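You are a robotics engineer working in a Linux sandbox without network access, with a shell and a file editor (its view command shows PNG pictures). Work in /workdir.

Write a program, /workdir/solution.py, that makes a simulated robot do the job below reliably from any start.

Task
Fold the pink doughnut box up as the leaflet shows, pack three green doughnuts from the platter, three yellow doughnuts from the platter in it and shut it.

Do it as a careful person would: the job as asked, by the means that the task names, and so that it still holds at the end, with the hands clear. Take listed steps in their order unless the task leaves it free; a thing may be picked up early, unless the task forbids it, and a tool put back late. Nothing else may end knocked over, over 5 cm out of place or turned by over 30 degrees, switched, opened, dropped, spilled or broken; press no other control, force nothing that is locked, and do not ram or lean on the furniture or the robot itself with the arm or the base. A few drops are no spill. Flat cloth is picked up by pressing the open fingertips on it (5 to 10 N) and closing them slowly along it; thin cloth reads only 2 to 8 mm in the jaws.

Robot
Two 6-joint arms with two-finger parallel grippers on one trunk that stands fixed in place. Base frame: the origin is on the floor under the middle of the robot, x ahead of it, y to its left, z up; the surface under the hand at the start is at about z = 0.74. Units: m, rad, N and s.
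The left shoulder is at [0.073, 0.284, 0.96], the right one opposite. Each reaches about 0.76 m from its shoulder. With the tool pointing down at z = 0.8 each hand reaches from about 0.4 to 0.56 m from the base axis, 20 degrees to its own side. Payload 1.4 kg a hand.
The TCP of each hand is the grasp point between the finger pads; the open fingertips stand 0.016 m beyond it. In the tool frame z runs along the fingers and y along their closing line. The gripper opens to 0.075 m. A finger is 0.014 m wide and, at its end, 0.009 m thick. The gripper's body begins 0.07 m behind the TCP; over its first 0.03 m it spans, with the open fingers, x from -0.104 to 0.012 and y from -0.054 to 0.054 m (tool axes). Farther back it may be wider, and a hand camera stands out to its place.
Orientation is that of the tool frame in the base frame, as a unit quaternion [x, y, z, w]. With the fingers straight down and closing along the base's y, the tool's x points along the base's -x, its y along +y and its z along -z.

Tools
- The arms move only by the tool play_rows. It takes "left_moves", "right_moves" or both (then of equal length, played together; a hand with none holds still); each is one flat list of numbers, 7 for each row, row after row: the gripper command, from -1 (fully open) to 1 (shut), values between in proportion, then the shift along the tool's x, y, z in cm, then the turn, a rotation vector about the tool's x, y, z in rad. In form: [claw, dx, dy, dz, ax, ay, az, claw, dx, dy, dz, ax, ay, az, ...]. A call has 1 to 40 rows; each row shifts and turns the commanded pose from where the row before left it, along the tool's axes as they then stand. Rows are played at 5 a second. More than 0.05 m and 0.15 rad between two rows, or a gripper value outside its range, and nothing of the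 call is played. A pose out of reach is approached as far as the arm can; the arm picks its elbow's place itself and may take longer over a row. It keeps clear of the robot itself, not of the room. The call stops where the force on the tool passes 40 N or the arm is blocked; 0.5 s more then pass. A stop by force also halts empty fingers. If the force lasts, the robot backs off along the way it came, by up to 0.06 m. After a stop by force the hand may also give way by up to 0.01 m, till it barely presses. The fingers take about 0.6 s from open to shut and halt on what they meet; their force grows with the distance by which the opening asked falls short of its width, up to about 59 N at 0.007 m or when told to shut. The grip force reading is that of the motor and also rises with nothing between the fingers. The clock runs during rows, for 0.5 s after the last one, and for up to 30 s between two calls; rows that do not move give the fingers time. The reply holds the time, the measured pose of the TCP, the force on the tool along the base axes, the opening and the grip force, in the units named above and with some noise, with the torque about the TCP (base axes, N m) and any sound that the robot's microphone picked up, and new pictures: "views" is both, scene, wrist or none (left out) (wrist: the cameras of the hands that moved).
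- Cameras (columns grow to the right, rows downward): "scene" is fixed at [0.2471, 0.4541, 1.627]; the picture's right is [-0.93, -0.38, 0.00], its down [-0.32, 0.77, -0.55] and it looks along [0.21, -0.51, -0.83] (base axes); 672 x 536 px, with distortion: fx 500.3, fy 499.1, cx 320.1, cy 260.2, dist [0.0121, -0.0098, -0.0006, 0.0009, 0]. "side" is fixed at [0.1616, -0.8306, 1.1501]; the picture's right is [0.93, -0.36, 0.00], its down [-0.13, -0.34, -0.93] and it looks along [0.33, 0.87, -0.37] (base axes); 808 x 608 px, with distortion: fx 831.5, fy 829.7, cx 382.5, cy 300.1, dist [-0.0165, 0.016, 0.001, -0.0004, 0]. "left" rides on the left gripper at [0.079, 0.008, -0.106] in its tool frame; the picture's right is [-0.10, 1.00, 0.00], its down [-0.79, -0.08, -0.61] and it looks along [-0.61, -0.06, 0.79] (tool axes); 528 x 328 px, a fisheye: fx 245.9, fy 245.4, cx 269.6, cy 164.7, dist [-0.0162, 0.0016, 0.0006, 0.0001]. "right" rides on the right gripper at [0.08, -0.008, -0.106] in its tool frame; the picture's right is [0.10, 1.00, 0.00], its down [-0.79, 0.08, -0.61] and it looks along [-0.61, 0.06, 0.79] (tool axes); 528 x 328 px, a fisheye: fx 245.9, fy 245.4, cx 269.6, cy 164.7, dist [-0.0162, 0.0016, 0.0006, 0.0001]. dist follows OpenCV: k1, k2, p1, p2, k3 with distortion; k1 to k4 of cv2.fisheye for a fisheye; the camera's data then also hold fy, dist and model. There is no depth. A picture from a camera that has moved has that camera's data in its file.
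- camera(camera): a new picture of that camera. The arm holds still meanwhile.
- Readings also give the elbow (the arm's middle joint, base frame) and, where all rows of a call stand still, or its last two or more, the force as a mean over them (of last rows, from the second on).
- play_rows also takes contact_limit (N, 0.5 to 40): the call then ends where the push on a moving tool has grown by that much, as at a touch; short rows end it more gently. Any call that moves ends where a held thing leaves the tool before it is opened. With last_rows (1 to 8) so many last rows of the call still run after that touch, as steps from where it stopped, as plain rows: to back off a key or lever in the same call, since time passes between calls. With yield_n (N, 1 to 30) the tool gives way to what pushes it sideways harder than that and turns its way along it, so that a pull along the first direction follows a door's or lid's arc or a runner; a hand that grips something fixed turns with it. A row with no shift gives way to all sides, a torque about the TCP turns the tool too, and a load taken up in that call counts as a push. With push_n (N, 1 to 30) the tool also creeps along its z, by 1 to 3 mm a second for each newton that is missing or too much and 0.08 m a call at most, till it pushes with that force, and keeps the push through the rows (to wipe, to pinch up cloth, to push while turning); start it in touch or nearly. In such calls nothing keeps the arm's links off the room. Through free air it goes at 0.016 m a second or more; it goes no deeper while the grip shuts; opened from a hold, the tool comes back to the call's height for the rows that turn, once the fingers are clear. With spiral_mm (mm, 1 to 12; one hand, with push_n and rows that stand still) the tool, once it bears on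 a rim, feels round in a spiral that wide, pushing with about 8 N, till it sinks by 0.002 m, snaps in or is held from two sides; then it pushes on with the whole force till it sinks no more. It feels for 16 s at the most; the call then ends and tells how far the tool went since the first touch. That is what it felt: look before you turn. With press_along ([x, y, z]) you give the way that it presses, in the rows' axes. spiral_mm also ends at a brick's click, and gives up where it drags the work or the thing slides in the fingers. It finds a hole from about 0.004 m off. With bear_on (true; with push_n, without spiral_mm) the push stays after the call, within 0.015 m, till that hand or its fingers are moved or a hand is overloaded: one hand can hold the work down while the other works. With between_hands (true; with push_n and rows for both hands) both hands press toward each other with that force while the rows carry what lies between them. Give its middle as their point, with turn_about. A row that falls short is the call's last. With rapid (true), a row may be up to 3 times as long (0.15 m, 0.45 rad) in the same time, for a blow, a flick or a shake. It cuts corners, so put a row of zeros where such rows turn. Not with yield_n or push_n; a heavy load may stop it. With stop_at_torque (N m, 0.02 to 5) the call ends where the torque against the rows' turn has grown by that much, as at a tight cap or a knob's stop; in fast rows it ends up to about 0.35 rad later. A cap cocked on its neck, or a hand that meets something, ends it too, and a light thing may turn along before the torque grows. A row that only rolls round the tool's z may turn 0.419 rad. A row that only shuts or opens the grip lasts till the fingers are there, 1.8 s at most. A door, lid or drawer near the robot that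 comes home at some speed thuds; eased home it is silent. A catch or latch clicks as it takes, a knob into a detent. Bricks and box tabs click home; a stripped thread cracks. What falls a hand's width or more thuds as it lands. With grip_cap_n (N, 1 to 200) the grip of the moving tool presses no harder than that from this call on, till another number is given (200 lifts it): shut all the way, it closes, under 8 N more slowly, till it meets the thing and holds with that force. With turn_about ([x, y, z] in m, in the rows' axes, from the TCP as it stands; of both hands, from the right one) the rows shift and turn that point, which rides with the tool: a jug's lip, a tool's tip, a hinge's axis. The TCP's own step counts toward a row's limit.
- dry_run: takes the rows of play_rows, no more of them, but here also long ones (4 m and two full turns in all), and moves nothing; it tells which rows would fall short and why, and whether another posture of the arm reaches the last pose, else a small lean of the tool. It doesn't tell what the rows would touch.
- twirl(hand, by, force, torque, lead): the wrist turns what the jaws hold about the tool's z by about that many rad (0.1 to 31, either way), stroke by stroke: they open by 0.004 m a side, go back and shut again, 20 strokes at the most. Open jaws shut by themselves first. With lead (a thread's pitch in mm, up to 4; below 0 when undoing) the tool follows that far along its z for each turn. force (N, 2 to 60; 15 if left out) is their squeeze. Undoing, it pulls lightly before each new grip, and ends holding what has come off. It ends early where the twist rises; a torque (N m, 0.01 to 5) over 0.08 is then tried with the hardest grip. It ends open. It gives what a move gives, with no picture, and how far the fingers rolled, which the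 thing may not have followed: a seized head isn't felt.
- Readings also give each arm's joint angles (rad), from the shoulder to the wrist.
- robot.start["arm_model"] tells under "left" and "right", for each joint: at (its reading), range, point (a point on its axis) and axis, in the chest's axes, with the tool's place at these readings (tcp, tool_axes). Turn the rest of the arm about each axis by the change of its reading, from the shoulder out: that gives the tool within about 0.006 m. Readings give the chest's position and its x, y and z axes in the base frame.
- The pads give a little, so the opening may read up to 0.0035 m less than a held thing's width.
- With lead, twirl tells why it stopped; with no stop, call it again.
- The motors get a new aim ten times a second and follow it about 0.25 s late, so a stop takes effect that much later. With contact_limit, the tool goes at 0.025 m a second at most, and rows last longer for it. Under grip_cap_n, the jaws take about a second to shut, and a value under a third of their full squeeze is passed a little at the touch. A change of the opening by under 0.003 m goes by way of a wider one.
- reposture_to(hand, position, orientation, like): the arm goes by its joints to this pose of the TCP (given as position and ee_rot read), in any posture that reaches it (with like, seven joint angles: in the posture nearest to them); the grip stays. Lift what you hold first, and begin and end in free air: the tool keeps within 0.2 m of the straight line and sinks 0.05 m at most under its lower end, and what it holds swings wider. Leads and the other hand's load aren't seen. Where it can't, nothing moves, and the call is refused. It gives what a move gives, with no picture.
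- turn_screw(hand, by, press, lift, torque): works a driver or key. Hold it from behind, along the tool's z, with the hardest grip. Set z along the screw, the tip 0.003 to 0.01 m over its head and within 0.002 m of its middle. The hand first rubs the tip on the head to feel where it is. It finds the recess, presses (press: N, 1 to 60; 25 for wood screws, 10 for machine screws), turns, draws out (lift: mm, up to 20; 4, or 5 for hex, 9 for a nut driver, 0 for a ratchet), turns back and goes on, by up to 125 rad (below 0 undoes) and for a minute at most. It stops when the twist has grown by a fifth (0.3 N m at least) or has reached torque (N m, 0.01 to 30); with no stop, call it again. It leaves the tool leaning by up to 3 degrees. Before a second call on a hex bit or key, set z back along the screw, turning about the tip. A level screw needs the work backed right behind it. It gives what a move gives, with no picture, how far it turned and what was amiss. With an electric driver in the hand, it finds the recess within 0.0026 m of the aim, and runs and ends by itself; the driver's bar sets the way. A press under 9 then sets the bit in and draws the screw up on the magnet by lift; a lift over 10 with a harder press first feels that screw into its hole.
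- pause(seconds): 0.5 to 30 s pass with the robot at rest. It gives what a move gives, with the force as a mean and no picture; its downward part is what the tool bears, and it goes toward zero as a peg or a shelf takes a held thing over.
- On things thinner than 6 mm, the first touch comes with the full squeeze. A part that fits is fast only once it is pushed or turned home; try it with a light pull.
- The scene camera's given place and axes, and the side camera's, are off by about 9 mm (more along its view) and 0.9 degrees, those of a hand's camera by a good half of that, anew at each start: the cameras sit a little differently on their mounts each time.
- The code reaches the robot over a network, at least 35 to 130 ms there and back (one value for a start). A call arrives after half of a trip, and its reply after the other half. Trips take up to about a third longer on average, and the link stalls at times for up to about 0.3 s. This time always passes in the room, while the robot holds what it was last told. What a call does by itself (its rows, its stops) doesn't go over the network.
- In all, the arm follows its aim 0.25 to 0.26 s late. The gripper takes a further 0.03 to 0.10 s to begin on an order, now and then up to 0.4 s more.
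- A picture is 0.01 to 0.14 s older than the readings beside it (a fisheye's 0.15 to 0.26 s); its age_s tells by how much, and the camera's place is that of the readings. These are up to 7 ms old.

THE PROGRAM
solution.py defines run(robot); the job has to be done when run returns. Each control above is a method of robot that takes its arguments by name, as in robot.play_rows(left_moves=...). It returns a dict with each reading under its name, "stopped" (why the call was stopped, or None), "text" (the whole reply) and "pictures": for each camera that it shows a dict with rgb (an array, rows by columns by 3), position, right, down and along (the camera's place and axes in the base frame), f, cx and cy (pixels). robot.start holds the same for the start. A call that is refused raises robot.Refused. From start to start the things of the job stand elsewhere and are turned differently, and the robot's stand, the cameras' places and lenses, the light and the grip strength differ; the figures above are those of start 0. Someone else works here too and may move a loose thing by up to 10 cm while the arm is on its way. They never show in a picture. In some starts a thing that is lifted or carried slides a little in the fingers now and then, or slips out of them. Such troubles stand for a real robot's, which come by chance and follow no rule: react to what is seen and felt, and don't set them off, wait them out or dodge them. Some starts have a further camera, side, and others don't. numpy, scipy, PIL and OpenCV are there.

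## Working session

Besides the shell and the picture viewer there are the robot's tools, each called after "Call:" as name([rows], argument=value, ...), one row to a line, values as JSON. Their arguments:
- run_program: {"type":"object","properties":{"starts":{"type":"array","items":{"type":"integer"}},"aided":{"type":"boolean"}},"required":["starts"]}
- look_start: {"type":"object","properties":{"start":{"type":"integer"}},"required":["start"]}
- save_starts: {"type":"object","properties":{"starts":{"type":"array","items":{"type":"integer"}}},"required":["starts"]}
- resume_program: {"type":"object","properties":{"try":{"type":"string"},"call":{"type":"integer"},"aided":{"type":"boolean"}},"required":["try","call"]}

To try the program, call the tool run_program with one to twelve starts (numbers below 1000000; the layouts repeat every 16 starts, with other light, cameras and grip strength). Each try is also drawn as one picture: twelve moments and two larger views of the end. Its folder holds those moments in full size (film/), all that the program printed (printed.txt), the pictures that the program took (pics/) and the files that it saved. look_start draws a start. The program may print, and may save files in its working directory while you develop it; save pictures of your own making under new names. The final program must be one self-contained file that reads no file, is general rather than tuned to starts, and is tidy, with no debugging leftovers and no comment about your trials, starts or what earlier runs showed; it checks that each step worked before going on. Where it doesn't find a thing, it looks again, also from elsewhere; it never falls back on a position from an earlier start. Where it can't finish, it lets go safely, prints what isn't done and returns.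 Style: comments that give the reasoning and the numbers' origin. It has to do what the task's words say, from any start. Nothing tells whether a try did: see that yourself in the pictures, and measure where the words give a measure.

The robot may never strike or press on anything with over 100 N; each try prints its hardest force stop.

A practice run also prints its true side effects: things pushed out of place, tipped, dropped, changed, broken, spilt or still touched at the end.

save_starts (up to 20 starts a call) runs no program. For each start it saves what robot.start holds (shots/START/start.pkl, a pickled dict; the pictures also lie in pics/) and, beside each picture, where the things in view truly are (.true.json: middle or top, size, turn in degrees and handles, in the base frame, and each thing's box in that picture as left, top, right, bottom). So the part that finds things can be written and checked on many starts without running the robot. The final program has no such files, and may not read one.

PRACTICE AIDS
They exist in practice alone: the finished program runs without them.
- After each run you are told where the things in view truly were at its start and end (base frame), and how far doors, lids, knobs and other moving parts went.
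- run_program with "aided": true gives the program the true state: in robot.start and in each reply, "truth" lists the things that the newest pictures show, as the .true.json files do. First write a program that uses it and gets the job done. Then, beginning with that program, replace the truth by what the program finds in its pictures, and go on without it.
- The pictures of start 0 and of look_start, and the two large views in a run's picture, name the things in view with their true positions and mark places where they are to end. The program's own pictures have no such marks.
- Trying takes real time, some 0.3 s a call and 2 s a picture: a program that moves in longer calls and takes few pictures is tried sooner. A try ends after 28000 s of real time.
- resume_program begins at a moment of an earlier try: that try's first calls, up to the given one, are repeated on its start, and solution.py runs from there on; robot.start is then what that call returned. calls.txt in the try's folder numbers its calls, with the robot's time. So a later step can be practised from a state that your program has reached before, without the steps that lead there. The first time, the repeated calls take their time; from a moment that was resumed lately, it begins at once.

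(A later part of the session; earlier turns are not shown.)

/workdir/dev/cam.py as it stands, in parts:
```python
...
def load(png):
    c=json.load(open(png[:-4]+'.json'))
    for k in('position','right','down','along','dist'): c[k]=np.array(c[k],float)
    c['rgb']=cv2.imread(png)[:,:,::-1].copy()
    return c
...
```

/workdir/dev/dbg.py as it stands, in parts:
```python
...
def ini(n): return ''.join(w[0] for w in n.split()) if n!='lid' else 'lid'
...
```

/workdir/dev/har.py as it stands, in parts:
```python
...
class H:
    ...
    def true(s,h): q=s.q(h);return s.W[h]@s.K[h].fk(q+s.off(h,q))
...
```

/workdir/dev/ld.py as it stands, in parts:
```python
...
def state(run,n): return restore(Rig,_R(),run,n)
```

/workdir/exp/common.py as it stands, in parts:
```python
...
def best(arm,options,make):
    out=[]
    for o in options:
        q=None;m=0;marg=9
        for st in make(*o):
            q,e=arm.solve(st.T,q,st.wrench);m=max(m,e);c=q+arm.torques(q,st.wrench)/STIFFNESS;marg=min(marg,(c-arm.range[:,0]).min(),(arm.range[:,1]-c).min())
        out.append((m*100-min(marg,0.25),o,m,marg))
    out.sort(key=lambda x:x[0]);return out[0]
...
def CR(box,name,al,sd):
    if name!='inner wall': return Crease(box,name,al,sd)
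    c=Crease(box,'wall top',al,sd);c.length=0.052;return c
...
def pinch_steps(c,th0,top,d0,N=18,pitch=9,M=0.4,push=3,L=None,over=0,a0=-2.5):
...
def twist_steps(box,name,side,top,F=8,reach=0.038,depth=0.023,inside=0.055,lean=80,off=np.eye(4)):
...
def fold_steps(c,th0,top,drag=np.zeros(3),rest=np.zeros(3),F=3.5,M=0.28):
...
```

```bash
cd /workdir; cat src/a_geom.py src/b_box.py src/c_view.py
```

```text
import cv2
import numpy as np
from scipy.ndimage import map_coordinates
from scipy.spatial.transform import Rotation

TABLE = 0.74  # height of the table top, as given; refined when the arms are calibrated
UP = np.array([0.0, 0.0, 1.0])


class Failed(Exception):
    """A step could not be done; the text says which."""


# ----------------------------------------------------------------------------- geometry

def rot(v):
    return cv2.Rodrigues(np.asarray(v, float))[0]


def rotvec(R):
    return cv2.Rodrigues(np.ascontiguousarray(R))[0].ravel()


def pose(p=(0, 0, 0), R=np.eye(3)):
    T = np.eye(4)
    T[:3, :3], T[:3, 3] = R, p
    return T


def inv(T):
    return pose(-T[:3, :3].T @ T[:3, 3], T[:3, :3].T)


def nudge(x):
    """Pose from a shift and a rotation vector."""
    return pose(x[:3], rot(x[3:6]))


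def on_table(x, y, yaw, z=0.0):
    return pose((x, y, z), rot((0, 0, yaw)))


def apply(T, P):
    return np.asarray(P, float) @ T[:3, :3].T + T[:3, 3]


def unit(v):
    return v / (np.linalg.norm(v, axis=-1, keepdims=True) + 1e-12)


def turn_about(point, axis, angle):
    R = rot(np.asarray(axis) * angle)
    return pose(point - R @ point, R)


def blend(A, B, t):
    R = A[:3, :3] @ rot(t * rotvec(A[:3, :3].T @ B[:3, :3]))
    return pose(A[:3, 3] + t * (B[:3, 3] - A[:3, 3]), R)


def hand_down(yaw=0.0, lean=0.0, towards=0.0):
    """Fingers down, turned by yaw, then pointing `lean` off the vertical to the heading `towards` (degrees).
    At yaw 0 the hand camera looks along +x and the jaws close along y."""
    yaw, lean, towards = np.radians([yaw, lean, towards])
    return rot(lean * np.array([np.sin(towards), -np.cos(towards), 0])) @ rot((0, 0, yaw)) @ np.diag([-1.0, 1, -1])


def placed(p, R, point=(0, 0, 0.015)):
    """Tool pose that puts `point` of the tool (by default the fingertips' middle) at p."""
    return pose(np.asarray(p, float) - R @ np.asarray(point, float), R)


def jacobian(f, x, step=1e-5):
    r = f(x)
    return r, np.array([(f(x + step * e) - r) / step for e in np.eye(len(x))]).T


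# ----------------------------------------------------------------------------- the box
# Box frame: origin on the table under the middle of the bottom, y towards the lid, x to the far side.
# All sizes were measured on pictures of the flat blank. The card is 3 mm thick and hinges at half of that.

CARD = 0.003


def mirrored(half):
    return half + [(-x, y) for x, y in half[::-1]]


def panel_table():
    """name: (parent, a point of the hinge, direction from the hinge out along the panel, outline)."""
    table = {
        "bottom": (None, (0, 0), (0, 1), mirrored([(0.109, -0.082), (0.109, 0.081)])),
        "front wall": ("bottom", (0, -0.082), (0, -1), mirrored([(0.108, -0.131), (0.108, -0.082)])),
        "wall top": ("front wall", (0, -0.131), (0, -1), mirrored([(0.106, -0.138), (0.107, -0.131)])),
        "inner wall": ("wall top", (0, -0.138), (0, -1), mirrored([(0.1032, -0.1832), (0.106, -0.138)])),
        "back wall": ("bottom", (0, 0.081), (0, 1), mirrored([(0.108, 0.081), (0.108, 0.131)])),
        "lid": ("back wall", (0, 0.131), (0, 1), mirrored([(0.104, 0.131), (0.104, 0.283)])),
        "lid flap": ("lid", (0, 0.283), (0, 1), mirrored([(0.1003, 0.283), (0.0879, 0.3255)])),
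    }
    ear = [(0.110, 0.079), (0.155, 0.079), (0.155, 0.1178), (0.1455, 0.1364), (0.110, 0.1364)]
    wing = [(0.104, 0.133), (0.1161, 0.1404), (0.127, 0.1515), (0.1367, 0.1657), (0.1453, 0.1833),
            (0.1453, 0.2622), (0.104, 0.2787)]
    side = [(0.109, -0.078), (0.1577, -0.078), (0.1577, 0.078), (0.109, 0.078)]
    for name, sx in (("far", 1), ("near", -1)):
        table[name + " side"] = ("bottom", (sx * 0.109, 0), (sx, 0), [(sx * x, y) for x, y in side[::sx]])
        table[name + " wing"] = ("lid", (sx * 0.104, 0.22), (sx, 0), [(sx * x, y) for x, y in wing[::sx]])
        for end, sy in (("front", -1), ("back", 1)):
            table[f"{name} {end} ear"] = (name + " side", (sx * 0.132, sy * 0.079), (0, sy),
                                          [(sx * x, sy * y) for x, y in ear[::sx * sy]])
    return table


class Panel:
    def __init__(self, parent, hinge, out, outline):
        self.parent = parent
        self.hinge = np.array([*hinge, CARD / 2])
        self.out = np.array([*out, 0.0])
        self.axis = np.cross(self.out, UP)  # a positive turn about it raises the panel
        self.outline = np.array([(x, y, CARD / 2) for x, y in outline])  # anticlockwise
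        self.normals = unit(np.cross(np.roll(self.outline, -1, 0) - self.outline, UP))
        self.length = ((self.outline - self.hinge) @ self.out).max()
        # Points for the edge search, every 6 mm, leaving out the corners.
        points, normals = [], []
        for a, b, n in zip(self.outline, np.roll(self.outline, -1, 0), self.normals):
            size = np.linalg.norm(b - a)
            count = int((size - 0.006) / 0.006)
            for k in range(count):
                points.append(a + (b - a) * (0.003 + (k + 0.5) / count * (size - 0.006)) / size)
                normals.append(n)
        self.points, self.point_normals = np.array(points), np.array(normals)


PANELS = {name: Panel(*entry) for name, entry in panel_table().items()}
HINGES = [name for name in PANELS if name != "bottom"]


class Box:
    """What is known of the box: its place on the table and each crease's angle (degrees, 0 = flat)."""

    def __init__(self, place, z=TABLE):
        self.place = np.array(place, float)  # x, y, yaw
        self.z = z
        self.angle = dict.fromkeys(HINGES, 0.0)

    def copy(self):
        twin = Box(self.place, self.z)
        twin.angle = dict(self.angle)
        return twin

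    @property
    def T(self):
        return on_table(*self.place, self.z)

    def frames(self):
        """For each panel the pose that carries its points from the flat blank to the world."""
        frames = {"bottom": self.T}
        for name in HINGES:
            p = PANELS[name]
            frames[name] = frames[p.parent] @ turn_about(p.hinge, p.axis, np.radians(self.angle[name]))
        return frames


def first_hit(frames, eye, rays):
    """Distance along each ray to the nearest panel (inf if none) and that panel's index."""
    best, which = np.full(len(rays), np.inf), np.full(len(rays), -1)
    for k, (name, p) in enumerate(PANELS.items()):
        back = inv(frames[name])
        o, d = apply(back, eye), rays @ back[:3, :3].T
        t = (CARD / 2 - o[2]) / np.where(np.abs(d[:, 2]) < 1e-9, 1e-9, d[:, 2])
        inside = ((o + t[:, None] * d) @ p.normals.T - (p.outline * p.normals).sum(1)).max(1) < 0.0005
        hit = inside & (t > 0) & (t < best)
        best[hit], which[hit] = t[hit], k
    return best, which


# ----------------------------------------------------------------------------- pictures

class View:
    """One picture with its lens and the camera's pose T (columns: right, down, along, place)."""

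    def __init__(self, picture):
        self.rgb = np.asarray(picture["rgb"])
        self.T = pose(picture["position"], np.array([picture[k] for k in ("right", "down", "along")]).T)
        self.focal = np.array([picture["f"], picture.get("fy", picture["f"])])
        self.centre = np.array([picture["cx"], picture["cy"]])
        self.dist = np.array(picture.get("dist", [0] * 5), float)
        self.fisheye = picture.get("model") == "fisheye"
        smooth = cv2.GaussianBlur(self.rgb.astype(np.float32), (0, 0), 0.7)
        self.light = smooth.mean(2)
        # Red against green tells the card from the grey table whatever the brightness.
        self.pink = (smooth[..., 0] - smooth[..., 1]) / (smooth[..., 0] + smooth[..., 1] + 30)
        self.smooth = smooth

    def project(self, P, T=None):
        T = self.T if T is None else T
        x, y, z = np.moveaxis((P - T[:3, 3]) @ T[:3, :3], -1, 0)
        k = self.dist
        if self.fisheye:
            r = np.hypot(x, y) + 1e-12
            t = np.arctan2(r, z)
            scale = t * np.polyval([*k[3::-1], 1], t * t) / r
            u, v = x * scale, y * scale
        else:
            a, b = x / np.maximum(z, 1e-3), y / np.maximum(z, 1e-3)
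            r2 = np.minimum(a * a + b * b, 1.5)
            scale = 1 + r2 * (k[0] + r2 * (k[1] + r2 * k[4]))
            u = a * scale + 2 * k[2] * a * b + k[3] * (r2 + 2 * a * a)
            v = b * scale + k[2] * (r2 + 2 * b * b) + 2 * k[3] * a * b
        return np.stack([u, v], -1) * self.focal + self.centre

    def rays(self, uv, T=None):
        T = self.T if T is None else T
        p = (np.asarray(uv, float) - self.centre) / self.focal
        r = np.linalg.norm(p, axis=-1, keepdims=True) + 1e-12
        if self.fisheye:
            t = r
            for _ in range(3):
                t = r / np.polyval([*self.dist[3::-1], 1], t * t)
            d = np.concatenate([p / r * np.sin(t), np.cos(t)], -1)
        else:
            d = np.concatenate([p / (1 + r * r * (self.dist[0] + r * r * self.dist[1])), np.ones_like(r)], -1)
        return unit(d) @ T[:3, :3].T

    @staticmethod
    def sample(image, uv, outside=0.0):
        return map_coordinates(image, [uv[..., 1], uv[..., 0]], order=1, cval=outside)

    def fingertips(self, expected):
        """Pixel of each dark finger's end near where it is expected, or NaN where the ground is too dark."""
        found = np.full((2, 2), np.nan)
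        grey = self.rgb.astype(np.float32).mean(2)
        for i, (u, v) in enumerate(expected.astype(int) - 18):
            patch = cv2.resize(grey[v:v + 48, u:u + 36], None, fx=4, fy=4, interpolation=cv2.INTER_CUBIC)
            dark, bright = np.percentile(patch, [3, 60])
            if bright - dark < 35:
                continue
            _, labels, stats, _ = cv2.connectedComponentsWithStats((patch < (dark + bright) / 2).astype(np.uint8))
            rows, cols = np.nonzero(labels == 1 + stats[1:, cv2.CC_STAT_AREA].argmax())
            if rows.min() > 2:
                found[i] = u + (cols[rows < rows.min() + 4].mean() + 0.5) / 4 - 0.5, v + rows.min() / 4 - 0.5
        return found


def card_mask(view):
    """+1 where the picture shows pink card, -1 where it shows something else, 0 where it is too dark to tell."""
    r, g, b = np.moveaxis(view.smooth, -1, 0)
    lit = view.light > 0.33 * np.percentile(view.light, 80)
    grey = np.median(view.pink[lit & (view.pink < np.percentile(view.pink[lit], 50))])
    # Icing and dough are reddish too, but lack blue.
    card = (view.pink > grey + 0.07) & (b > 0.72 * g)
    return np.where(lit, np.where(card, 1.0, -1.0), 0.0).astype(np.float32)


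def find_blank(view, z=TABLE):
    """Place of the flat blank, by sliding its outline over the picture as seen from above, and the match (0..1)."""
    cell, half = 0.005, 72
    xs, ys = np.arange(-0.15, 1.0, cell), np.arange(-0.5, 0.95, cell)
    ground = np.stack([*np.meshgrid(xs, ys, indexing="ij"), np.full((len(xs), len(ys)), z)], -1)
    seen = view.sample(card_mask(view), view.project(ground)).astype(np.float32)
    best = (-1.0, None)
    for yaw in np.radians(np.arange(-180, 180, 4)):
        shape = np.zeros((2 * half + 1,) * 2, np.uint8)
        for p in PANELS.values():
            cv2.fillPoly(shape, [np.round(apply(on_table(0, 0, yaw), p.outline)[:, 1::-1] / cell + half).astype(int)], 1)
        rim = cv2.dilate(shape, np.ones((9, 9), np.uint8)) - shape
        score = cv2.matchTemplate(seen, shape / np.float32(2 * shape.sum()) - rim / np.float32(2 * rim.sum()), cv2.TM_CCORR)
        i, j = np.unravel_index(score.argmax(), score.shape)
        if score[i, j] > best[0]:
            best = (float(score[i, j]), (xs[i + half], ys[j + half], yaw))
    return best[1], best[0]


class Outline:
    """The stretches of the box's edges that a camera should see against the background, and where it does."""

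    def __init__(self, view, T, box, reach):
        frames, eye = box.frames(), T[:3, 3]
        names, local, world, outward = [], [], [], []
        for name, p in PANELS.items():
            # The colour ends at the rim of whichever face is turned to the camera.
            face = np.sign(apply(inv(frames[name]), eye)[2] - CARD / 2)
            points = p.points + UP * face * CARD / 3
            names += [name] * len(points)
            local.append(points)
            world.append(apply(frames[name], points))
            outward.append(p.point_normals @ frames[name][:3, :3].T)
        local, world, outward = map(np.concatenate, (local, world, outward))
        along = np.concatenate([np.cross(frames[n][:3, 2], p.point_normals @ frames[n][:3, :3].T) for n, p in PANELS.items()])
        uv = view.project(world, T)
        tangent = unit(view.project(world + 0.001 * along, T) - uv)
        normal = np.c_[tangent[:, 1], -tangent[:, 0]]
        normal *= np.sign(((view.project(world + 0.001 * outward, T) - uv) * normal).sum(1))[:, None]
        free = [np.isinf(first_hit(frames, eye, view.rays(uv + k * normal, T))[0]) for k in (-4, 4)]
        size = np.array(view.rgb.shape[1::-1])
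        keep = ~free[0] & free[1] & (uv > 4).all(1) & (uv < size - 5).all(1)
        uv, normal = uv[keep], normal[keep]

        steps = np.arange(-reach - 3, reach + 3.01, 0.5)
        line = uv[:, None] + normal[:, None] * steps[None, :, None]
        pink, light = view.sample(view.pink, line, np.nan), view.sample(view.light, line)
        drop = np.nan_to_num(pink[:, :-6] - pink[:, 6:])
        dark = 0.33 * np.percentile(view.light, 80)  # fingers and arms
        drop[np.minimum(light[:, :-6], light[:, 6:]) < dark] = 0
        k, i = np.clip(drop.argmax(1), 1, drop.shape[1] - 2), np.arange(len(uv))
        a, b, c = drop[i, k - 1], drop[i, k], drop[i, k + 1]
        offset = steps[k + 3] + 0.5 * np.clip(0.5 * (a - c) / np.minimum(a - 2 * b + c, -1e-6), -1, 1)
        found = (b > 0.04) & (light[i, np.minimum(k + 9, len(steps) - 1)] > dark)
        self.expected = int((light[:, len(steps) // 2 - 6:len(steps) // 2 + 7].min(1) > dark).sum())
        self.view, self.normal = view, normal[found]
        self.uv = (uv + normal * offset[:, None])[found]
        self.local, self.names = local[keep][found], np.array(names)[keep][found]
        self.groups = {name: self.names == name for name in set(self.names)}

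    def misfit(self, T, frames):
        """Pixels by which each stretch of the model lies off the edge found."""
        world = np.empty_like(self.local)
        for name, members in self.groups.items():
            world[members] = apply(frames[name], self.local[members])
        return ((self.view.project(world, T) - self.uv) * self.normal).sum(1)


def locate_camera(view, box, reaches):
    """Camera pose that lays the box's outline on the picture, its covariance, and the share of the outline met."""
    T, frames = view.T, box.frames()
    for reach in reaches:
        outline = Outline(view, T, box, reach)
        if len(outline.uv) < 25:
            return T, None, 0.0
        for _ in range(3):
            r, J = jacobian(lambda x: outline.misfit(T @ nudge(x), frames), np.zeros(6))
            w = 1 / (1 + (r / (0.15 * reach)) ** 2)
            normal = J.T @ (J * w[:, None])
            T = T @ nudge(-np.linalg.solve(normal + np.diag([1e4] * 3 + [1e3] * 3) * reach / 3, J.T @ (w * r)))
    # Neighbouring edge points err together, hence a whole pixel of doubt for each.
    return T, np.linalg.inv(normal + 1e-3 * np.eye(6)), (np.abs(r) < 1).sum() / max(outline.expected, 1)


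def track(views, box, free, reaches=(14, 8, 5, 3)):
    """Fit the box's place and the creases in `free` (name: doubt in degrees) to the views.
    Returns the new box, the share of its outline that was met, and the doubt left in each free angle."""
    names, count = list(free), len(views)
    # A calibrated hand camera is good to about a millimetre and 0.2 degrees.
    spread = np.r_[0.02, 0.02, 0.1, [free[n] for n in names], ([0.001] * 3 + [0.003] * 3) * count]
    x = np.zeros(len(spread))

    def state(x):
        change, trial = x * spread, box.copy()
        trial.place = box.place + change[:3]
        for name, d in zip(names, change[3:]):
            trial.angle[name] += d
        return trial, [v.T @ nudge(d) for v, d in zip(views, change[3 + len(names):].reshape(-1, 6))]

    def misfit(x):
        trial, cameras = state(x)
        frames = trial.frames()
        return np.concatenate([o.misfit(T, frames) for o, T in zip(outlines, cameras)])

    for reach in reaches:
        trial, cameras = state(x)
        outlines = [Outline(v, T, trial, reach) for v, T in zip(views, cameras)]
        if sum(len(o.uv) for o in outlines) < 20:
            return box, 0.0, dict(free)
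        for _ in range(2):
            r, J = jacobian(misfit, x, 1e-3)
            w = 1 / (1 + (r / (0.2 * reach)) ** 2) / (0.4 * reach) ** 2
            normal = J.T @ (J * w[:, None]) + np.eye(len(x))
            x = x - np.linalg.solve(normal, J.T @ (w * r) + x)
    doubt = np.sqrt(np.diag(np.linalg.inv(normal))) * spread
    share = (np.abs(misfit(x)) < 1.2).sum() / max(sum(o.expected for o in outlines), 1)
    return state(x)[0], share, dict(zip(names, doubt[3:]))
```

```bash
cd /workdir; cat src/d_arm.py src/e_rig.py src/f_fold.py; cat exp/x.py; cat dev/mock2.py; cat dev/z.py; cat dev/ld.py
```

```text
# ----------------------------------------------------------------------------- the arms

JOINTS = [0, 1, 3, 4, 5, 6]  # the third reading is a dummy
# N m per rad of lag, and the lag (rad) that dry friction leaves, both measured by pressing on the table.
STIFFNESS = np.array([80.0, 80, 80, 10, 10, 10])
FRICTION = np.array([0.004, 0.013, 0.011, 0.008, 0.007, 0.006])
OPEN = 0.075
# What calibration may find, as typical value and spread: 6 zero offsets of the joints (rad),
# their give under load (rad per N m), and shift and turn of the camera on its mount.
TYPICAL = np.r_[np.zeros(6), 0, 0.0015, 0.0005, 0.005, 0.005, 0, np.zeros(6)]
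SPREAD = np.r_[[0.04] * 6, 1e-5, 0.0006, 0.0006, 0.003, 0.003, 1e-5, [0.004] * 3, [0.006] * 3]


class Step:
    """A pose for the tool, with the opening to ask for and a force (N) to exert at a point, in the world's axes."""

    def __init__(self, T, width=None, force=(0, 0, 0), point=None):
        self.T, self.width = T, width
        force = np.asarray(force, float)
        lever = np.zeros(3) if point is None else point - T[:3, 3]
        self.wrench = np.r_[force, np.cross(lever, force)]


class Arm:
    def __init__(self, hand, start):
        self.hand = hand
        model, chest = start["arm_model"][hand], np.array(start["chest position"])
        self.zero, self.range = np.array(model["at"])[JOINTS], np.array(model["range"])[JOINTS]
        self.points, self.axes = np.array(model["point"])[JOINTS] + chest, unit(np.array(model["axis"])[JOINTS])
        U, _, V = np.linalg.svd(np.array(model["tool_axes"]).T)
        self.home = pose(np.array(model["tcp"]) + chest, U @ V)
        self.mount = inv(self.home) @ View(start["pictures"][hand]).T
        self.fitted = TYPICAL.copy()
        self.asked, self.adrift = OPEN, False
        self.read(start)
        self.restart()

    def read(self, reply):
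        self.q = np.array(reply[self.hand + "_joint angles"])[JOINTS]
        self.width, self.squeeze = reply[self.hand + "_grip_width"], reply[self.hand + "_grasp_force"]

    def restart(self):
        """After a stop the robot commands the pose that the arm has."""
        self.aim, self.command = self.q.copy(), self.q.copy()
        self.lead, self.wrench = np.zeros(6), np.zeros(6)

    def chain(self, q):
        """Tool pose, and a point and the axis of each joint, as the motors reckon them."""
        T, points, axes = np.eye(4), np.empty((6, 3)), np.empty((6, 3))
        for i in range(6):
            points[i], axes[i] = T[:3, :3] @ self.points[i] + T[:3, 3], T[:3, :3] @ self.axes[i]
            T = T @ turn_about(self.points[i], self.axes[i], q[i] - self.zero[i])
        return T @ self.home, points, axes

    def torques(self, q, wrench):
        T, points, axes = self.chain(q)
        return np.cross(axes, T[:3, 3] - points) @ wrench[:3] + axes @ wrench[3:]

    def weight(self, q):
        """Gravity's torque on the joints, from rough masses of the links (kg)."""
        T, P, A = self.chain(q)
        centres = np.array([(P[1] + P[2]) / 2, (P[2] + P[3]) / 2, (P[3] + P[4]) / 2, P[5], P[5] + 0.05 * T[:3, 2]])
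        masses = np.triu(np.ones((6, 5)), -1) * [1.2, 1.0, 0.45, 0.4, 0.7]
        moments = masses @ centres - masses.sum(1)[:, None] * P
        return -9.81 * (moments[:, 1] * A[:, 0] - moments[:, 0] * A[:, 1])

    def error(self, q, wrench=np.zeros(6), fitted=None):
        """What the joints' true angles differ by from their readings."""
        fitted = self.fitted if fitted is None else fitted
        return fitted[:6] + fitted[6:12] * (self.weight(q) - self.torques(q, wrench))

    def pose(self, q=None):
        """Where the tool truly is now, or would be at the readings q."""
        q = self.q if q is None else q
        return self.chain(q + self.error(q, self.wrench))[0]

    def camera(self, q):
        return self.pose(q) @ self.mount @ nudge(self.fitted[12:])

    def solve(self, T, q=None, wrench=np.zeros(6)):
        """Readings at which the tool truly has the pose T, and the miss (m) left by the joints' limits."""
        q = self.guess(T) if q is None else q
        low, high = self.range[:, 0] + 0.02, self.range[:, 1] - 0.02
        for i in range(25):
            if i < 3 or i % 4 == 0:
                error = self.error(q, wrench)
            now, points, axes = self.chain(q + error)
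            miss = np.r_[T[:3, 3] - now[:3, 3], 0.2 * rotvec(T[:3, :3] @ now[:3, :3].T)]
            if np.linalg.norm(miss) < 5e-5:
                break
            J = np.r_[np.cross(axes, now[:3, 3] - points).T, 0.2 * axes.T]
            change = np.linalg.solve(J.T @ J + 1e-4 * np.eye(6), J.T @ miss)
            J[:, ((q <= low) & (change < 0)) | ((q >= high) & (change > 0))] = 0
            change = np.linalg.solve(J.T @ J + 1e-4 * np.eye(6), J.T @ miss)
            q = np.clip(q + change * min(1, 0.4 / (np.abs(change).max() + 1e-9)), low, high)
        return q, np.linalg.norm(miss)

    def guess(self, T):
        """An elbow-up posture that faces the pose, to start the solver from."""
        heading = np.arctan2(*(T[:3, 3] - 0.15 * T[:3, 2] - self.points[0])[1::-1])
        q = np.array([-heading, 0.7, 1.2, 1.1, np.pi / 2, 0.0])
        level = self.chain(q)[0]
        q[5] = np.clip(np.arctan2(level[:3, 1] @ T[:3, 0], level[:3, 0] @ T[:3, 0]) * (self.axes[5] @ self.home[:3, 2]),
                       *self.range[5])
        return q

    def row(self, q, wrench):
        """The row that leads the joints to q. They are springs with friction, so the command runs ahead."""
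        self.lead = np.clip(self.lead + 3 * (q - self.aim), -FRICTION, FRICTION)
        command = q + self.lead + self.torques(q, wrench) / STIFFNESS
        command = np.clip(command, self.range[:, 0] + 0.004, self.range[:, 1] - 0.004)
        rows, before = [], self.chain(self.command)[0]
        after = self.chain(command)[0]
        change = inv(before) @ after
        count = int(max(np.linalg.norm(change[:3, 3]) / 0.049, np.linalg.norm(rotvec(change[:3, :3])) / 0.148)) + 1
        for k in range(count):
            change = inv(blend(before, after, k / count)) @ blend(before, after, (k + 1) / count)
            rows.append([1 - 2 * self.asked / OPEN, *(100 * change[:3, 3]), *rotvec(change[:3, :3])])
        self.aim, self.command, self.wrench = q, command, wrench
        return rows

    def rows_to(self, q):
        """Rows for a move through free air, straight in the joints, so that none meets its limit."""
        begin, A, B = self.aim, self.chain(self.aim)[0], self.chain(q)[0]
        count = int(max(np.linalg.norm(A[:3, 3] - B[:3, 3]) / 0.035, np.linalg.norm(rotvec(A[:3, :3].T @ B[:3, :3])) / 0.12,
                        np.abs(q - begin).max() / 0.14)) + 1
        return [r for k in range(count) for r in self.row(begin + (q - begin) * (k + 1) / count, np.zeros(6))]

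    def rows_along(self, steps, pace):
        """Rows through the steps in straight lines, `pace` metres a row."""
        rows, A = [], self.pose(self.aim)
        for step in steps:
            before = self.wrench
            count = int(max(np.linalg.norm(step.T[:3, 3] - A[:3, 3]) / pace, np.linalg.norm(step.wrench - before) / 5,
                            np.linalg.norm(rotvec(A[:3, :3].T @ step.T[:3, :3])) / 0.12)) + 1
            # The opening changes in one go, since a change under 3 mm would loosen the jaws on the way.
            if step.width is not None:
                self.asked = float(np.clip(step.width, 0, OPEN))
            for k in range(1, count + 1):
                wrench = before + (step.wrench - before) * k / count
                rows += self.row(self.solve(blend(A, step.T, k / count), self.aim, wrench)[0], wrench)
            A = step.T
        return rows

    def force(self):
        """Force on the fingertips, reckoned from how far the joints lag behind their command."""
        T, points, axes = self.chain(self.q)
        doubt = np.array([0.5, 1.2, 1.2, 0.08, 0.08, 0.07])  # N m of friction
        J = np.cross(axes, apply(T, (0, 0, 0.015)) - points)
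        return np.linalg.lstsq(J / doubt[:, None], (self.q - self.command) * STIFFNESS / doubt, rcond=None)[0]


# ----------------------------------------------------------------------------- the robot as a whole

class Rig:
    """Both arms with their cameras, and what is known of the box."""

    def __init__(self, robot):
        self.robot, self.reply = robot, robot.start
        self.left, self.right = Arm("left", robot.start), Arm("right", robot.start)
        self.box = None

    def send(self, rows, rest=1, picture=False, **options):
        """Play rows (per arm), then stand still for `rest` rows. True if all of them were played."""
        count = max(len(r) for r in rows.values()) + rest
        for arm, own in rows.items():
            own += [[1 - 2 * arm.asked / OPEN] + [0] * 6] * (count - len(own))
        for first in range(0, count, 40):
            moves = {arm.hand + "_moves": [float(x) for row in own[first:first + 40] for x in row] for arm, own in rows.items()}
            self.reply = self.robot.play_rows(**moves, views="wrist" if picture and first + 40 >= count else "none", **options)
            self.left.read(self.reply)
            self.right.read(self.reply)
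            if self.reply["stopped"] or "as far as the arm can" in self.reply["text"]:
                for arm in rows:
                    arm.restart()
                    arm.adrift = True
                return False
        return True

    def resync(self, arm):
        """Rows are relative, and a stop leaves the command known only roughly: in free air, name it outright."""
        if arm.adrift:
            T = arm.chain(arm.command)[0]
            try:
                self.reply = self.robot.reposture_to(hand=arm.hand, position=T[:3, 3].tolist(), like=np.insert(arm.q, 2, 0).tolist(),
                                                     orientation=Rotation.from_matrix(T[:3, :3]).as_quat().tolist())
            except self.robot.Refused:
                return
            arm.read(self.reply)
            arm.aim, arm.lead, arm.adrift = arm.q.copy(), np.zeros(6), False

    def move(self, arm, steps, pace=0.02, **options):
        return self.send({arm: arm.rows_along(steps, pace)}, **options)

    def swing(self, arm, *postures, **options):
        return self.send({arm: [row for q in postures for row in arm.rows_to(q)]}, **options)

    def view(self, arm):
        """A hand camera's picture, with the camera where calibration puts it."""
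        pictures = self.reply.get("pictures") or {}
        if arm.hand not in pictures:
            pictures = self.robot.camera(camera=arm.hand)["pictures"]
        view = View(pictures[arm.hand])
        view.T, view.arm, view.q, view.width = arm.camera(arm.q), arm, arm.q.copy(), arm.width
        return view

    # ---- calibration

    def calibrate(self):
        """Find the blank and use it as a target: its outline tells where a hand camera truly is."""
        left, right = self.left, self.right
        self.park = {left: left.solve(placed((0.27, 0.30, 0.94), hand_down(0)))[0],
                     right: right.solve(placed((0.27, -0.32, 0.94), hand_down(0)))[0]}
        self.send({arm: arm.rows_to(q) for arm, q in self.park.items()})
        self.sightings = []
        for y in (0.2, 0.35, 0.05):
            self.swing(left, left.solve(placed((0.27, y, 0.95), hand_down(0)))[0], rest=2, picture=True)
            view = self.view(left)
            place, match = find_blank(view)
            if match > 0.4:
                self.box = Box(place)
                if self.sight(view, (30, 20, 12, 8, 5, 3, 3)):
                    break
        else:
            raise Failed("the flat box was not found")
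        # Heading of the camera, distance and height of the fingertips from the spot looked at, lean and its heading.
        for arm, plan in ((left, ((60, 0.10, 0.15, 20, 120), (100, 0.12, 0.10, 0, 0), (10, 0.05, 0.08, 30, 0),
                                  (-50, 0.10, 0.14, 25, -120), (-85, 0.14, 0.10, 0, 0), (-20, -0.03, 0.12, 10, 30))),
                          (right, ((70, 0.27, 0.17, 5, 40), (110, 0.20, 0.10, 30, 130), (50, 0.20, 0.12, 30, 10),
                                   (90, 0.16, 0.08, 10, 50)))):
            for heading, distance, height, lean, towards in plan:
                spot = apply(self.box.T, (0, 0.06 if arm is left else 0, height))
                p = spot - distance * np.array([np.cos(np.radians(heading)), np.sin(np.radians(heading)), 0])
                offset = p[:2] - arm.points[0, :2]
                p[:2] = arm.points[0, :2] + unit(offset) * np.clip(np.linalg.norm(offset), 0.24, 0.46)
                p[0] = np.clip(p[0], 0.27, self.box.place[0] + 0.06)
                self.swing(arm, arm.solve(placed(p, hand_down(heading, lean, towards)))[0], rest=2, picture=True)
                self.sight(self.view(arm), (30, 20, 12, 8, 5, 3, 3))
            self.swing(arm, self.park[arm])

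    def sight(self, view, reaches):
        """Add a picture of the flat blank to the calibration and fit that anew."""
        T, doubt, share = locate_camera(view, self.box, reaches)
        if share < 0.6:
            place, match = find_blank(view, self.box.z)
            trial = Box(place, self.box.z)
            T, doubt, share = locate_camera(view, trial, reaches)
            T = self.box.T @ inv(trial.T) @ T
        if share < 0.6:
            return False
        arm = view.arm
        tips = np.array([(0.0059, side * (view.width / 2 + 0.0016), 0.0149) for side in (-1, 1)])  # their visible ends
        seen = view.fingertips(view.project(tips, arm.mount))
        # The arm model itself is good to about a millimetre and 0.2 degrees.
        weight = np.linalg.cholesky(np.linalg.inv(doubt + np.diag([0.0007] * 3 + [0.003] * 3) ** 2)).T
        self.sightings.append((view, inv(self.box.T) @ T, weight, arm.weight(view.q), tips, seen))
        arms = (self.left, self.right)

        def misfit(x):
            fitted = {a: TYPICAL + SPREAD * x[4 + 18 * k:22 + 18 * k] for k, a in enumerate(arms)}
            blank, out = on_table(*x[:3], TABLE + 0.003 * x[3]), [x[3:]]
            for v, measured, w, load, ends, pixels in self.sightings:
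                f = fitted[v.arm]
                mount = v.arm.mount @ nudge(f[12:])
                off = inv(blank @ measured) @ v.arm.chain(v.q + f[:6] + f[6:12] * load)[0] @ mount
                out += [w @ np.r_[off[:3, 3], rotvec(off[:3, :3])], np.nan_to_num(v.project(ends, mount) - pixels).ravel() / 0.7]
            return np.concatenate(out)

        x = np.r_[self.box.place, (self.box.z - TABLE) / 0.003, np.concatenate([(a.fitted - TYPICAL) / SPREAD for a in arms])]
        for softness in (100, 10, 3, 2):
            r, J = jacobian(misfit, x)
            w = 1 / (1 + (r / softness) ** 2)
            x = x - np.linalg.solve(J.T @ (J * w[:, None]), J.T @ (w * r))
        self.box.place, self.box.z = x[:3], TABLE + 0.003 * x[3]
        for k, a in enumerate(arms):
            a.fitted = TYPICAL + SPREAD * x[4 + 18 * k:22 + 18 * k]
        self.residual = misfit(x)[37:].reshape(-1, 10)
        return True


# ----------------------------------------------------------------------------- folding a flap that lies on the table

class Crease:
    """A hinge as seen along its axis, at one spot: `out` points along the unfolded panel, `up` to where it folds."""

    def __init__(self, box, name, along=0.0, side=1):
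        panel = PANELS[name]
        frame = box.frames()[panel.parent]
        self.name, self.length, self.side = name, panel.length, side
        self.origin = apply(frame, panel.hinge + along * panel.axis)
        self.out, self.up, self.axis = (frame[:3, :3] @ v for v in (panel.out, UP, panel.axis))

    def point(self, out, up):
        return self.origin + out * self.out + up * self.up

    def turned(self, angle, along, off=0.0):
        """The point of the panel, folded by `angle`, that lies `along` from the hinge and `off` over its middle."""
        c, s = np.cos(np.radians(angle)), np.sin(np.radians(angle))
        return self.point(along * c - off * s, along * s + off * c)

    def hand(self, roll):
        """Jaws across the hinge; a positive roll raises the outer finger. `side` tells which finger that is."""
        y = self.side * self.out
        return rot(np.radians(roll) * self.axis) @ np.array([np.cross(y, -self.up), y, -self.up]).T

    def by_inner(self, p, roll, width):
        return placed(p, self.hand(roll), (0, -self.side * width / 2, 0.015))

    def by_outer(self, p, roll, width, depth=0.0):
        return placed(p, self.hand(roll), (0, self.side * width / 2, 0.015 - depth))


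def run(robot): drive(robot,[roll],state=('064_start14',120))
"""offline run against a stand-in robot: catches python errors and prints plans"""
import sys,os,runpy,pickle,numpy as np
S=(0,runpy.run_path('/workdir/solution.py'))[1];G=S['run'].__globals__
st=pickle.load(open(f'/workdir/shots/{sys.argv[1]}/start.pkl','rb'))
class Mock:
    class Refused(Exception): pass
    def __init__(s): s.start={k:v for k,v in st.items() if 'joint' not in k};s.r=dict(st,text='')
    def play_rows(s,**k):
        for h in('left','right'):
            for r in np.reshape(k.get(h+'_moves',[]),(-1,7)):
                if np.linalg.norm(r[1:4])>5 or np.linalg.norm(r[4:])>0.15 or abs(r[0])>1: print('MOCK bad row',r)
        return dict(s.r)
    def camera(s,**k): return dict(st,text='')
def read(self,reply): self.q=self.aim.copy();self.width=max(self.asked,0.003);self.squeeze=0
G['Arm'].read=read
def look(g,arm,free={},tag='',**k):
    for n in free:
        if g.box.angle[n]<5: g.box.angle[n]=18
G['look']=look;G['log']=G['full']=lambda *a:None;G['MOCK']=True
dr=G['drive'];G['drive']=lambda r,st,state=None:dr(r,st,state or ('052_start14',14))
os.makedirs('/tmp/mock_start0',exist_ok=True);os.chdir('/tmp/mock_start0')
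S['run'](Mock())
import sys,glob,cv2,numpy as np
from mont import mont
# z.py run cam cols scale [x0 y0 x1 y1] [first:last:step]
run,cam,cols,sc=sys.argv[1],sys.argv[2],int(sys.argv[3]),float(sys.argv[4])
a=sys.argv[5:];sl=slice(None)
if a and ':' in a[-1]: sl=slice(*[int(x) if x else None for x in a.pop().split(':')])
fs=[f for f in sorted(glob.glob(f'/workdir/runs/{run}/pics/*_{cam}.png')) if '/000_' not in f][sl]
ims=[cv2.imread(f) for f in fs]
if a: x0,y0,x1,y1=map(int,a);ims=[i[y0:y1,x0:x1] for i in ims]
mont(ims,'/workdir/view/a.png',cols,sc,[f.split('/')[-1][:3] for f in fs])
import runpy,pickle,numpy as np
G=runpy.run_path('/workdir/solution.py')['run'].__globals__
globals().update({k:v for k,v in G.items() if not k.startswith('__')})
class _R:
    Refused=Exception;start={}
def state(run,n): return restore(Rig,_R(),run,n)
```

```bash
cd /workdir
cat runs/066_start14/printed.txt | tail -32; ls runs/066_start14 runs/066_start14/film; tail -30 runs/066_start14/calls.txt | cut -c1-200
```

```text
state ([0.363, 0.199, 0.742], 1.0, 0) {'fw': 24, 'fs': 89, 'ffe': 81, 'fbe': -20, 'ns': 88, 'nfe': 79, 'nbe': -15}
roll (-1, -10) 0.000 0.48
  look 0.80 [-4,4] 1 
129 rise r[2,-111,86] e[2,9,0] r[2,0,0] F[0,-2,3] R6 w59.4 g0 box[-1,3,1]y0t0 iw=6 wt=7 fw=91 ffe=90 nfe=91 ns=82
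130 o1 r[2,-82,69] e[2,5,-7] r[0,0,0] F[0,-4,6] R5 w59.4 g0 box[-1,3,1]y0t0 wt=43 iw=13 nfe=102 ffe=106
131 o2 r[3,-76,47] e[2,-3,-11] r[-1,-1,-1] F[1,1,8] R7 w60.1 g1 box[-1,3,1]y0t0 wt=74 iw=21 nfe=97 ffe=97 ns=87
132 o3 r[3,-88,23] e[2,-17,-18] r[-4,0,-2] F[1,3,7] R7 w60.1 g2 box[-1,3,1]y0t0 fw=89 wt=98 iw=44 nfe=90 ffe=90 ns=90
133 d0 r[0,-85,12] e[-1,-22,-23] r[-5,0,-1] F[1,3,9] R7 w50.4 g1 box[-1,2,1]y0t0 iw=62
  TXT 134 stopped in row 2 (left hand): the force on the tool passed its limit at 40 N (the readings are from after the stop); the commanded pose is now the measured one
134 d1 r[1,-74,11] e[0,0,0] r[0,0,0] F[0,0,0] R2 w44.8 g2 box[-1,-7,1]y0t0 iw=47 fw=87 wt=88
135 g r[-2,-86,19] e[-2,-8,-6] r[-2,0,0] F[0,-3,-2] R3 w12.7 g24 box[-1,-8,8]y-1t5 fw=90 iw=105 wt=70 bw=5
136 g r[0,-84,8] e[0,-6,-2] r[-1,0,0] F[0,-2,20] R20 w10.5 g15 box[-1,-4,1]y-1t0 iw=109 wt=69 bw=0
137 g r[-1,-75,23] e[-1,4,-2] r[0,0,0] F[0,-1,-2] R4 w9.3 g10 box[-3,8,2]y0t0
  TXT 138 heard: click, click
138 g r[0,-76,8] e[0,2,-2] r[1,-1,0] F[1,-1,19] R19 w9.1 g12 box[-3,6,2]y0t0 iw=96 wt=84
139 g r[-2,-78,21] e[-2,1,-4] r[0,0,0] F[0,-1,-3] R6 w8.9 g32 box[-5,4,2]y0t0
140 g r[-2,-79,20] e[-2,1,10] r[1,0,0] F[0,-2,23] R24 w8.9 g32 box[-5,4,2]y0t0
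142 end r[-20,-77,109] e[-3,-11,-3] r[-3,0,0] F[0,-1,-2] R2 w60.4 g0 box[-3,7,1]y0t0
saved 143 
runs/066_start14:
calls.txt
film
film.png
pics
printed.txt
solution.py
state143.pkl

runs/066_start14/film:
00_383s.png
01_383s.png
02_393s.png
03_393s.png
04_393s.png
05_414s.png
06_414s.png
07_438s.png
08_438s.png
09_438s.png
10_438s.png
11_438s.png
114 359.0 s play_rows
115 363.2 s play_rows
116 366.9 s play_rows
117 373.8 s play_rows
118 379.5 s play_rows
119 383.1 s play_rows
120 390.9 s play_rows
121 391.7 s reposture_to
122 392.4 s reposture_to
123 392.5 s camera
124 392.6 s camera
125 392.7 s camera
126 395.2 s play_rows
127 398.7 s play_rows
128 402.2 s play_rows
129 407.6 s play_rows
130 409.8 s play_rows
131 411.4 s play_rows
132 413.0 s play_rows
133 414.2 s play_rows
134 415.1 s play_rows
135 417.6 s play_rows
136 420.4 s play_rows
137 423.2 s play_rows
138 426.1 s play_rows
139 428.9 s play_rows
140 431.7 s play_rows
141 435.2 s play_rows
142 435.3 s camera
143 438.2 s play_rows
```

View /workdir/start0/pics/000_scene.png

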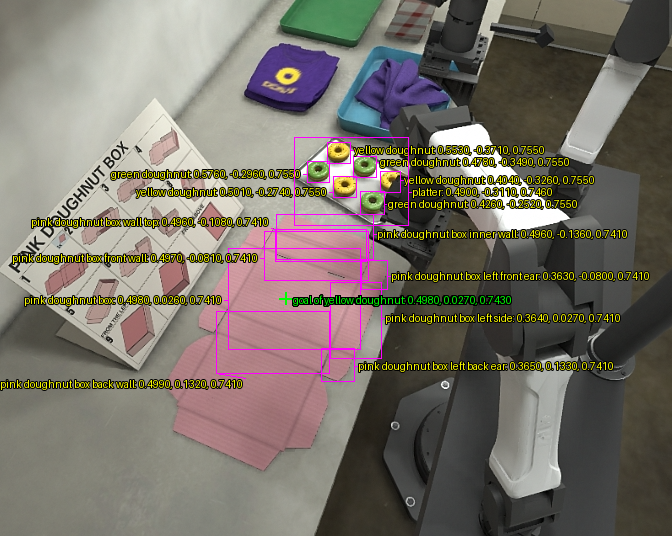

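```bash
cd /workdir; python3 -c "
import cv2
i=cv2.imread('runs/066_start14/film.png');print(i.shape)
j=cv2.imread('runs/066_start14/film/11_438s.png');print(j.shape)
"; ls runs/066_start14/pics | tail -12; ls shots/14/pics; ls view
```

```text
(1000, 1280, 3)
(400, 640, 3)
181_right.json
181_right.png
182_right.json
182_right.png
183_right.json
183_right.png
184_right.json
184_right.png
185_right.json
185_right.png
186_left.json
186_left.png
000_left.json
000_left.png
000_left.true.json
000_right.json
000_right.png
000_right.true.json
000_scene.json
000_scene.png
000_scene.true.json
000_side.json
000_side.png
000_side.true.json
a.png
b.png
c.png
```

View /workdir/runs/066_start14/film/11_438s.png

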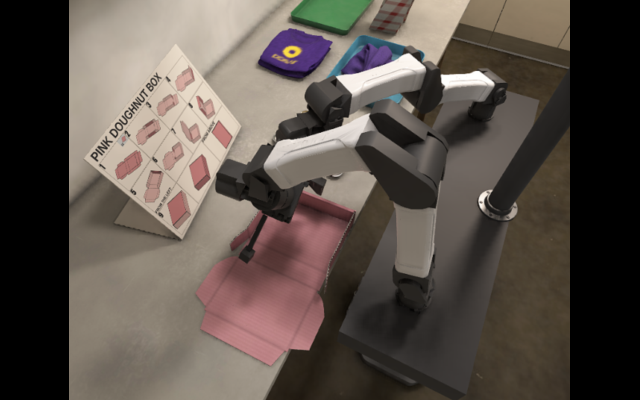

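```bash
cd /workdir; python3 -c "
import cv2,numpy as np
i=cv2.imread('shots/0/pics/000_scene.png')
src=np.float32([[-5,272],[155,98],[245,227],[138,368]])
dst=np.float32([[0,0],[1100,0],[1100,800],[0,800]])
H=cv2.getPerspectiveTransform(src,dst)
cv2.imwrite('view/a.png',cv2.warpPerspective(i,H,(1100,800),flags=cv2.INTER_CUBIC))
"; python3 - <<'E'
import json
for t in json.load(open('/workdir/shots/14/pics/000_scene.true.json')):
    print({k:v for k,v in t.items() if k not in('box',)})
E
```

```text
Traceback (most recent call last):
  File "<stdin>", line 3, in <module>
AttributeError: 'str' object has no attribute 'items'
```

View /workdir/view/a.png

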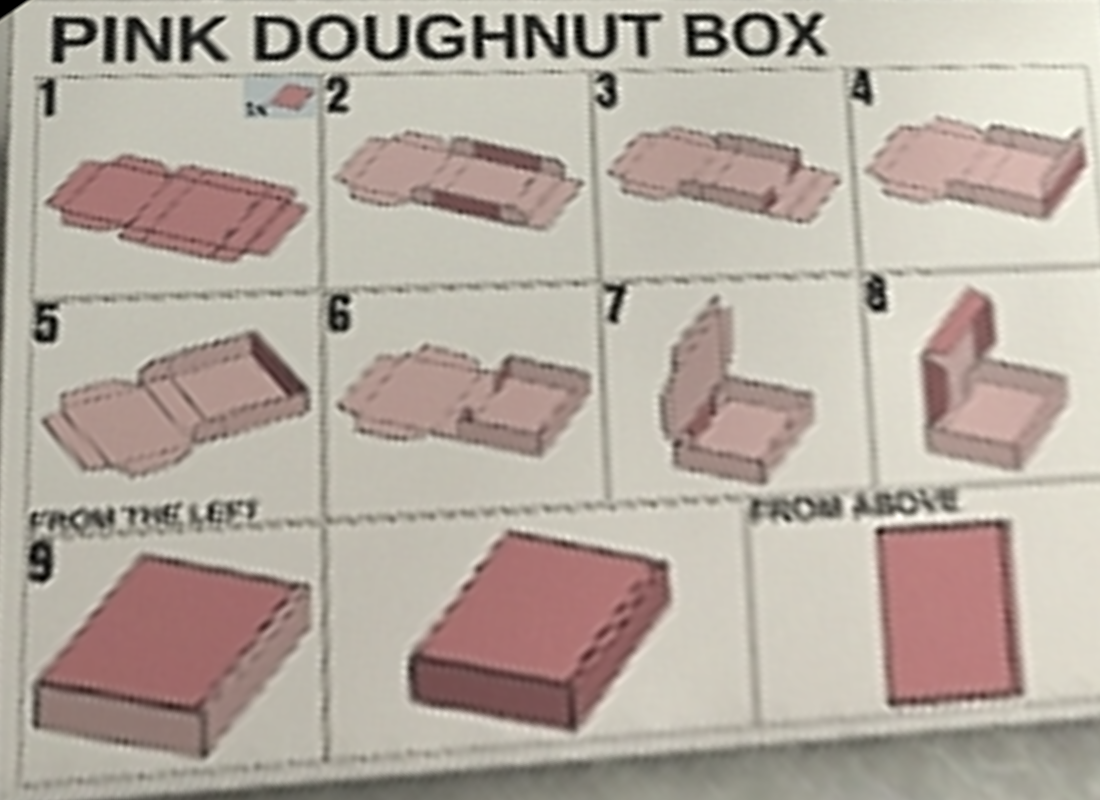

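```bash
cd /workdir/dev; cat > t3.py <<'E'
from ld import *
g=state('066_start14',143);arm=g.left
print({ini(n):round(a) for n,a in g.box.angle.items()},g.box.place)
for name in('near back ear','far back ear'):
  for lean in (90,86):
    print(name,lean)
    for y in(0.15,0.22,0.29):
        row=''
        for x in(0.33,0.35,0.37,0.39,0.41,0.43):
            g.box.place=np.array([x,y,0])
            sc,o,m,marg=best(arm,[(1,),(-1,)],lambda sd:(lambda P:[P[0][-1],P[1][6],P[1][12],P[1][18],P[1][-1]])(twist_steps(g.box,name,sd,145,lean=lean)))
            row+=f' {o[0]:2d} {m*1e3:3.0f} {marg:5.2f} |'
        print(y,row)
for name in('near wing','far wing','lid flap'):
    print(name)
    for y in(0.08,0.15,0.22):
        row=''
        for x in(0.33,0.35,0.37,0.39,0.41,0.43):
            g.box.place=np.array([x,y,0])
            sc,o,m,marg=best(arm,[(0,sd) for sd in(1,-1)],lambda al,sd:(lambda P:[P[0][-1],P[2][-1]])(pinch_steps(CR(g.box,name,al,sd),0,44,0.021)))
            row+=f' p{o[1]:2d} {m*1e3:2.0f} {marg:5.2f}'
            for dx in np.arange(0,0.2,0.02):
                drag=np.array([-dx,0,0]);sc,o,m,marg=best(arm,[(0,sd) for sd in(1,-1)],lambda al,sd:(lambda P:[P[0][-1],P[1][-6],P[1][-3],P[1][-1]])(fold_steps(CR(g.box,name,al,sd),20,152,drag)))
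                if m<0.001 and marg>0.05: break
            row+=f' f{o[1]:2d} d{dx*1e3:3.0f}|'
        print(y,row)
E
time python3 t3.py
```

```text
{'fw': 0, 'wt': 0, 'iw': 0, 'bw': 0, 'lid': 0, 'lf': 0, 'fs': 89, 'ffe': 81, 'fbe': -20, 'ns': 88, 'nw': 0, 'nfe': 79, 'nbe': -15} [0.364 0.196 0.017]
near back ear 90
0.15  -1   0  0.19 | -1   0  0.27 | -1   0  0.34 | -1   0  0.35 | -1   0  0.35 | -1   0  0.34 |
0.22  -1   0  0.27 | -1   0  0.34 | -1   0  0.41 | -1   0  0.48 | -1   0  0.56 | -1   0  0.62 |
0.29  -1   0  0.44 | -1   0  0.50 | -1   0  0.56 | -1   0  0.63 | -1   0  0.70 | -1   0  0.77 |
near back ear 86
0.15  -1   0  0.19 | -1   0  0.27 | -1   0  0.34 | -1   0  0.35 | -1   0  0.35 | -1   0  0.34 |
0.22  -1   0  0.27 | -1   0  0.34 | -1   0  0.41 | -1   0  0.48 | -1   0  0.56 | -1   0  0.62 |
0.29  -1   0  0.37 | -1   0  0.45 | -1   0  0.53 | -1   0  0.62 | -1   0  0.70 | -1   0  0.77 |
far back ear 90
0.15  -1   0  0.60 | -1   0  0.59 | -1   0  0.58 | -1   0  0.57 | -1   0  0.52 | -1   0  0.44 |
0.22  -1   0  0.42 | -1   0  0.42 | -1   0  0.41 | -1   0  0.41 | -1   0  0.41 | -1   0  0.41 |
0.29  -1   0  0.23 | -1   0  0.24 | -1   0  0.25 | -1   0  0.26 | -1   0  0.26 | -1   0  0.27 |
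far back ear 86
0.15  -1   0  0.60 | -1   0  0.59 | -1   0  0.58 | -1   0  0.51 | -1   0  0.43 | -1   0  0.32 |
0.22  -1   0  0.42 | -1   0  0.42 | -1   0  0.41 | -1   0  0.41 | -1   0  0.41 | -1   0  0.36 |
0.29  -1   0  0.23 | -1   0  0.24 | -1   0  0.25 | -1   0  0.26 | -1   0  0.26 | -1   0  0.27 |
near wing
0.08  p-1  0  0.24 f 1 d 20| p-1  0  0.31 f 1 d 40| p-1  0  0.39 f 1 d 60| p-1  0  0.46 f 1 d 80| p-1  0  0.54 f 1 d100| p 1  0  0.58 f 1 d120|
0.15  p 1  0  0.42 f-1 d 20| p 1  0  0.48 f-1 d 40| p-1  0  0.31 f-1 d 60| p-1  0  0.39 f-1 d 80| p-1  0  0.47 f-1 d100| p-1  0  0.50 f-1 d120|
0.22  p 1  0  0.66 f 1 d 40| p 1  0  0.67 f 1 d 60| p 1  0  0.62 f 1 d 80| p 1  0  0.57 f-1 d 80| p 1  0  0.51 f-1 d100| p-1  0  0.26 f-1 d120|
far wing
0.08  p 1  0  0.68 f 1 d180| p 1  0  0.71 f 1 d180| p-1  0  0.60 f 1 d180| p-1  0  0.59 f-1 d  0| p-1  0  0.52 f-1 d  0| p 1  0  0.43 f 1 d  0|
0.15  p-1  0  0.73 f-1 d  0| p 1  0  0.54 f-1 d  0| p-1  0  0.60 f-1 d  0| p-1  0  0.52 f-1 d  0| p-1  0  0.43 f-1 d  0| p 1  0  0.48 f-1 d  0|
0.22  p 1  0  0.36 f-1 d  0| p 1  0  0.37 f-1 d  0| p-1  0  0.47 f-1 d  0| p-1  0  0.38 f-1 d  0| p 1  0  0.39 f-1 d  0| p 1  0  0.40 f 1 d  0|
lid flap
0.08  p 1  0  0.87 f 1 d  0| p 1  0  0.82 f 1 d  0| p 1  0  0.77 f 1 d  0| p 1  0  0.71 f 1 d  0| p 1  0  0.65 f 1 d  0| p 1  0  0.58 f 1 d  0|
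0.15  p 1  0  0.81 f 1 d  0| p 1  0  0.76 f 1 d  0| p 1  0  0.71 f 1 d  0| p 1  0  0.65 f 1 d  0| p 1  0  0.58 f 1 d  0| p 1  0  0.51 f 1 d  0|
0.22  p 1  0  0.72 f 1 d  0| p 1  0  0.67 f 1 d  0| p 1  0  0.61 f 1 d  0| p 1  0  0.54 f 1 d  0| p 1  0  0.46 f 1 d  0| p 1  0  0.37 f 1 d  0|
real	0m40.253s
user	0m39.033s
sys	0m0.236s
```

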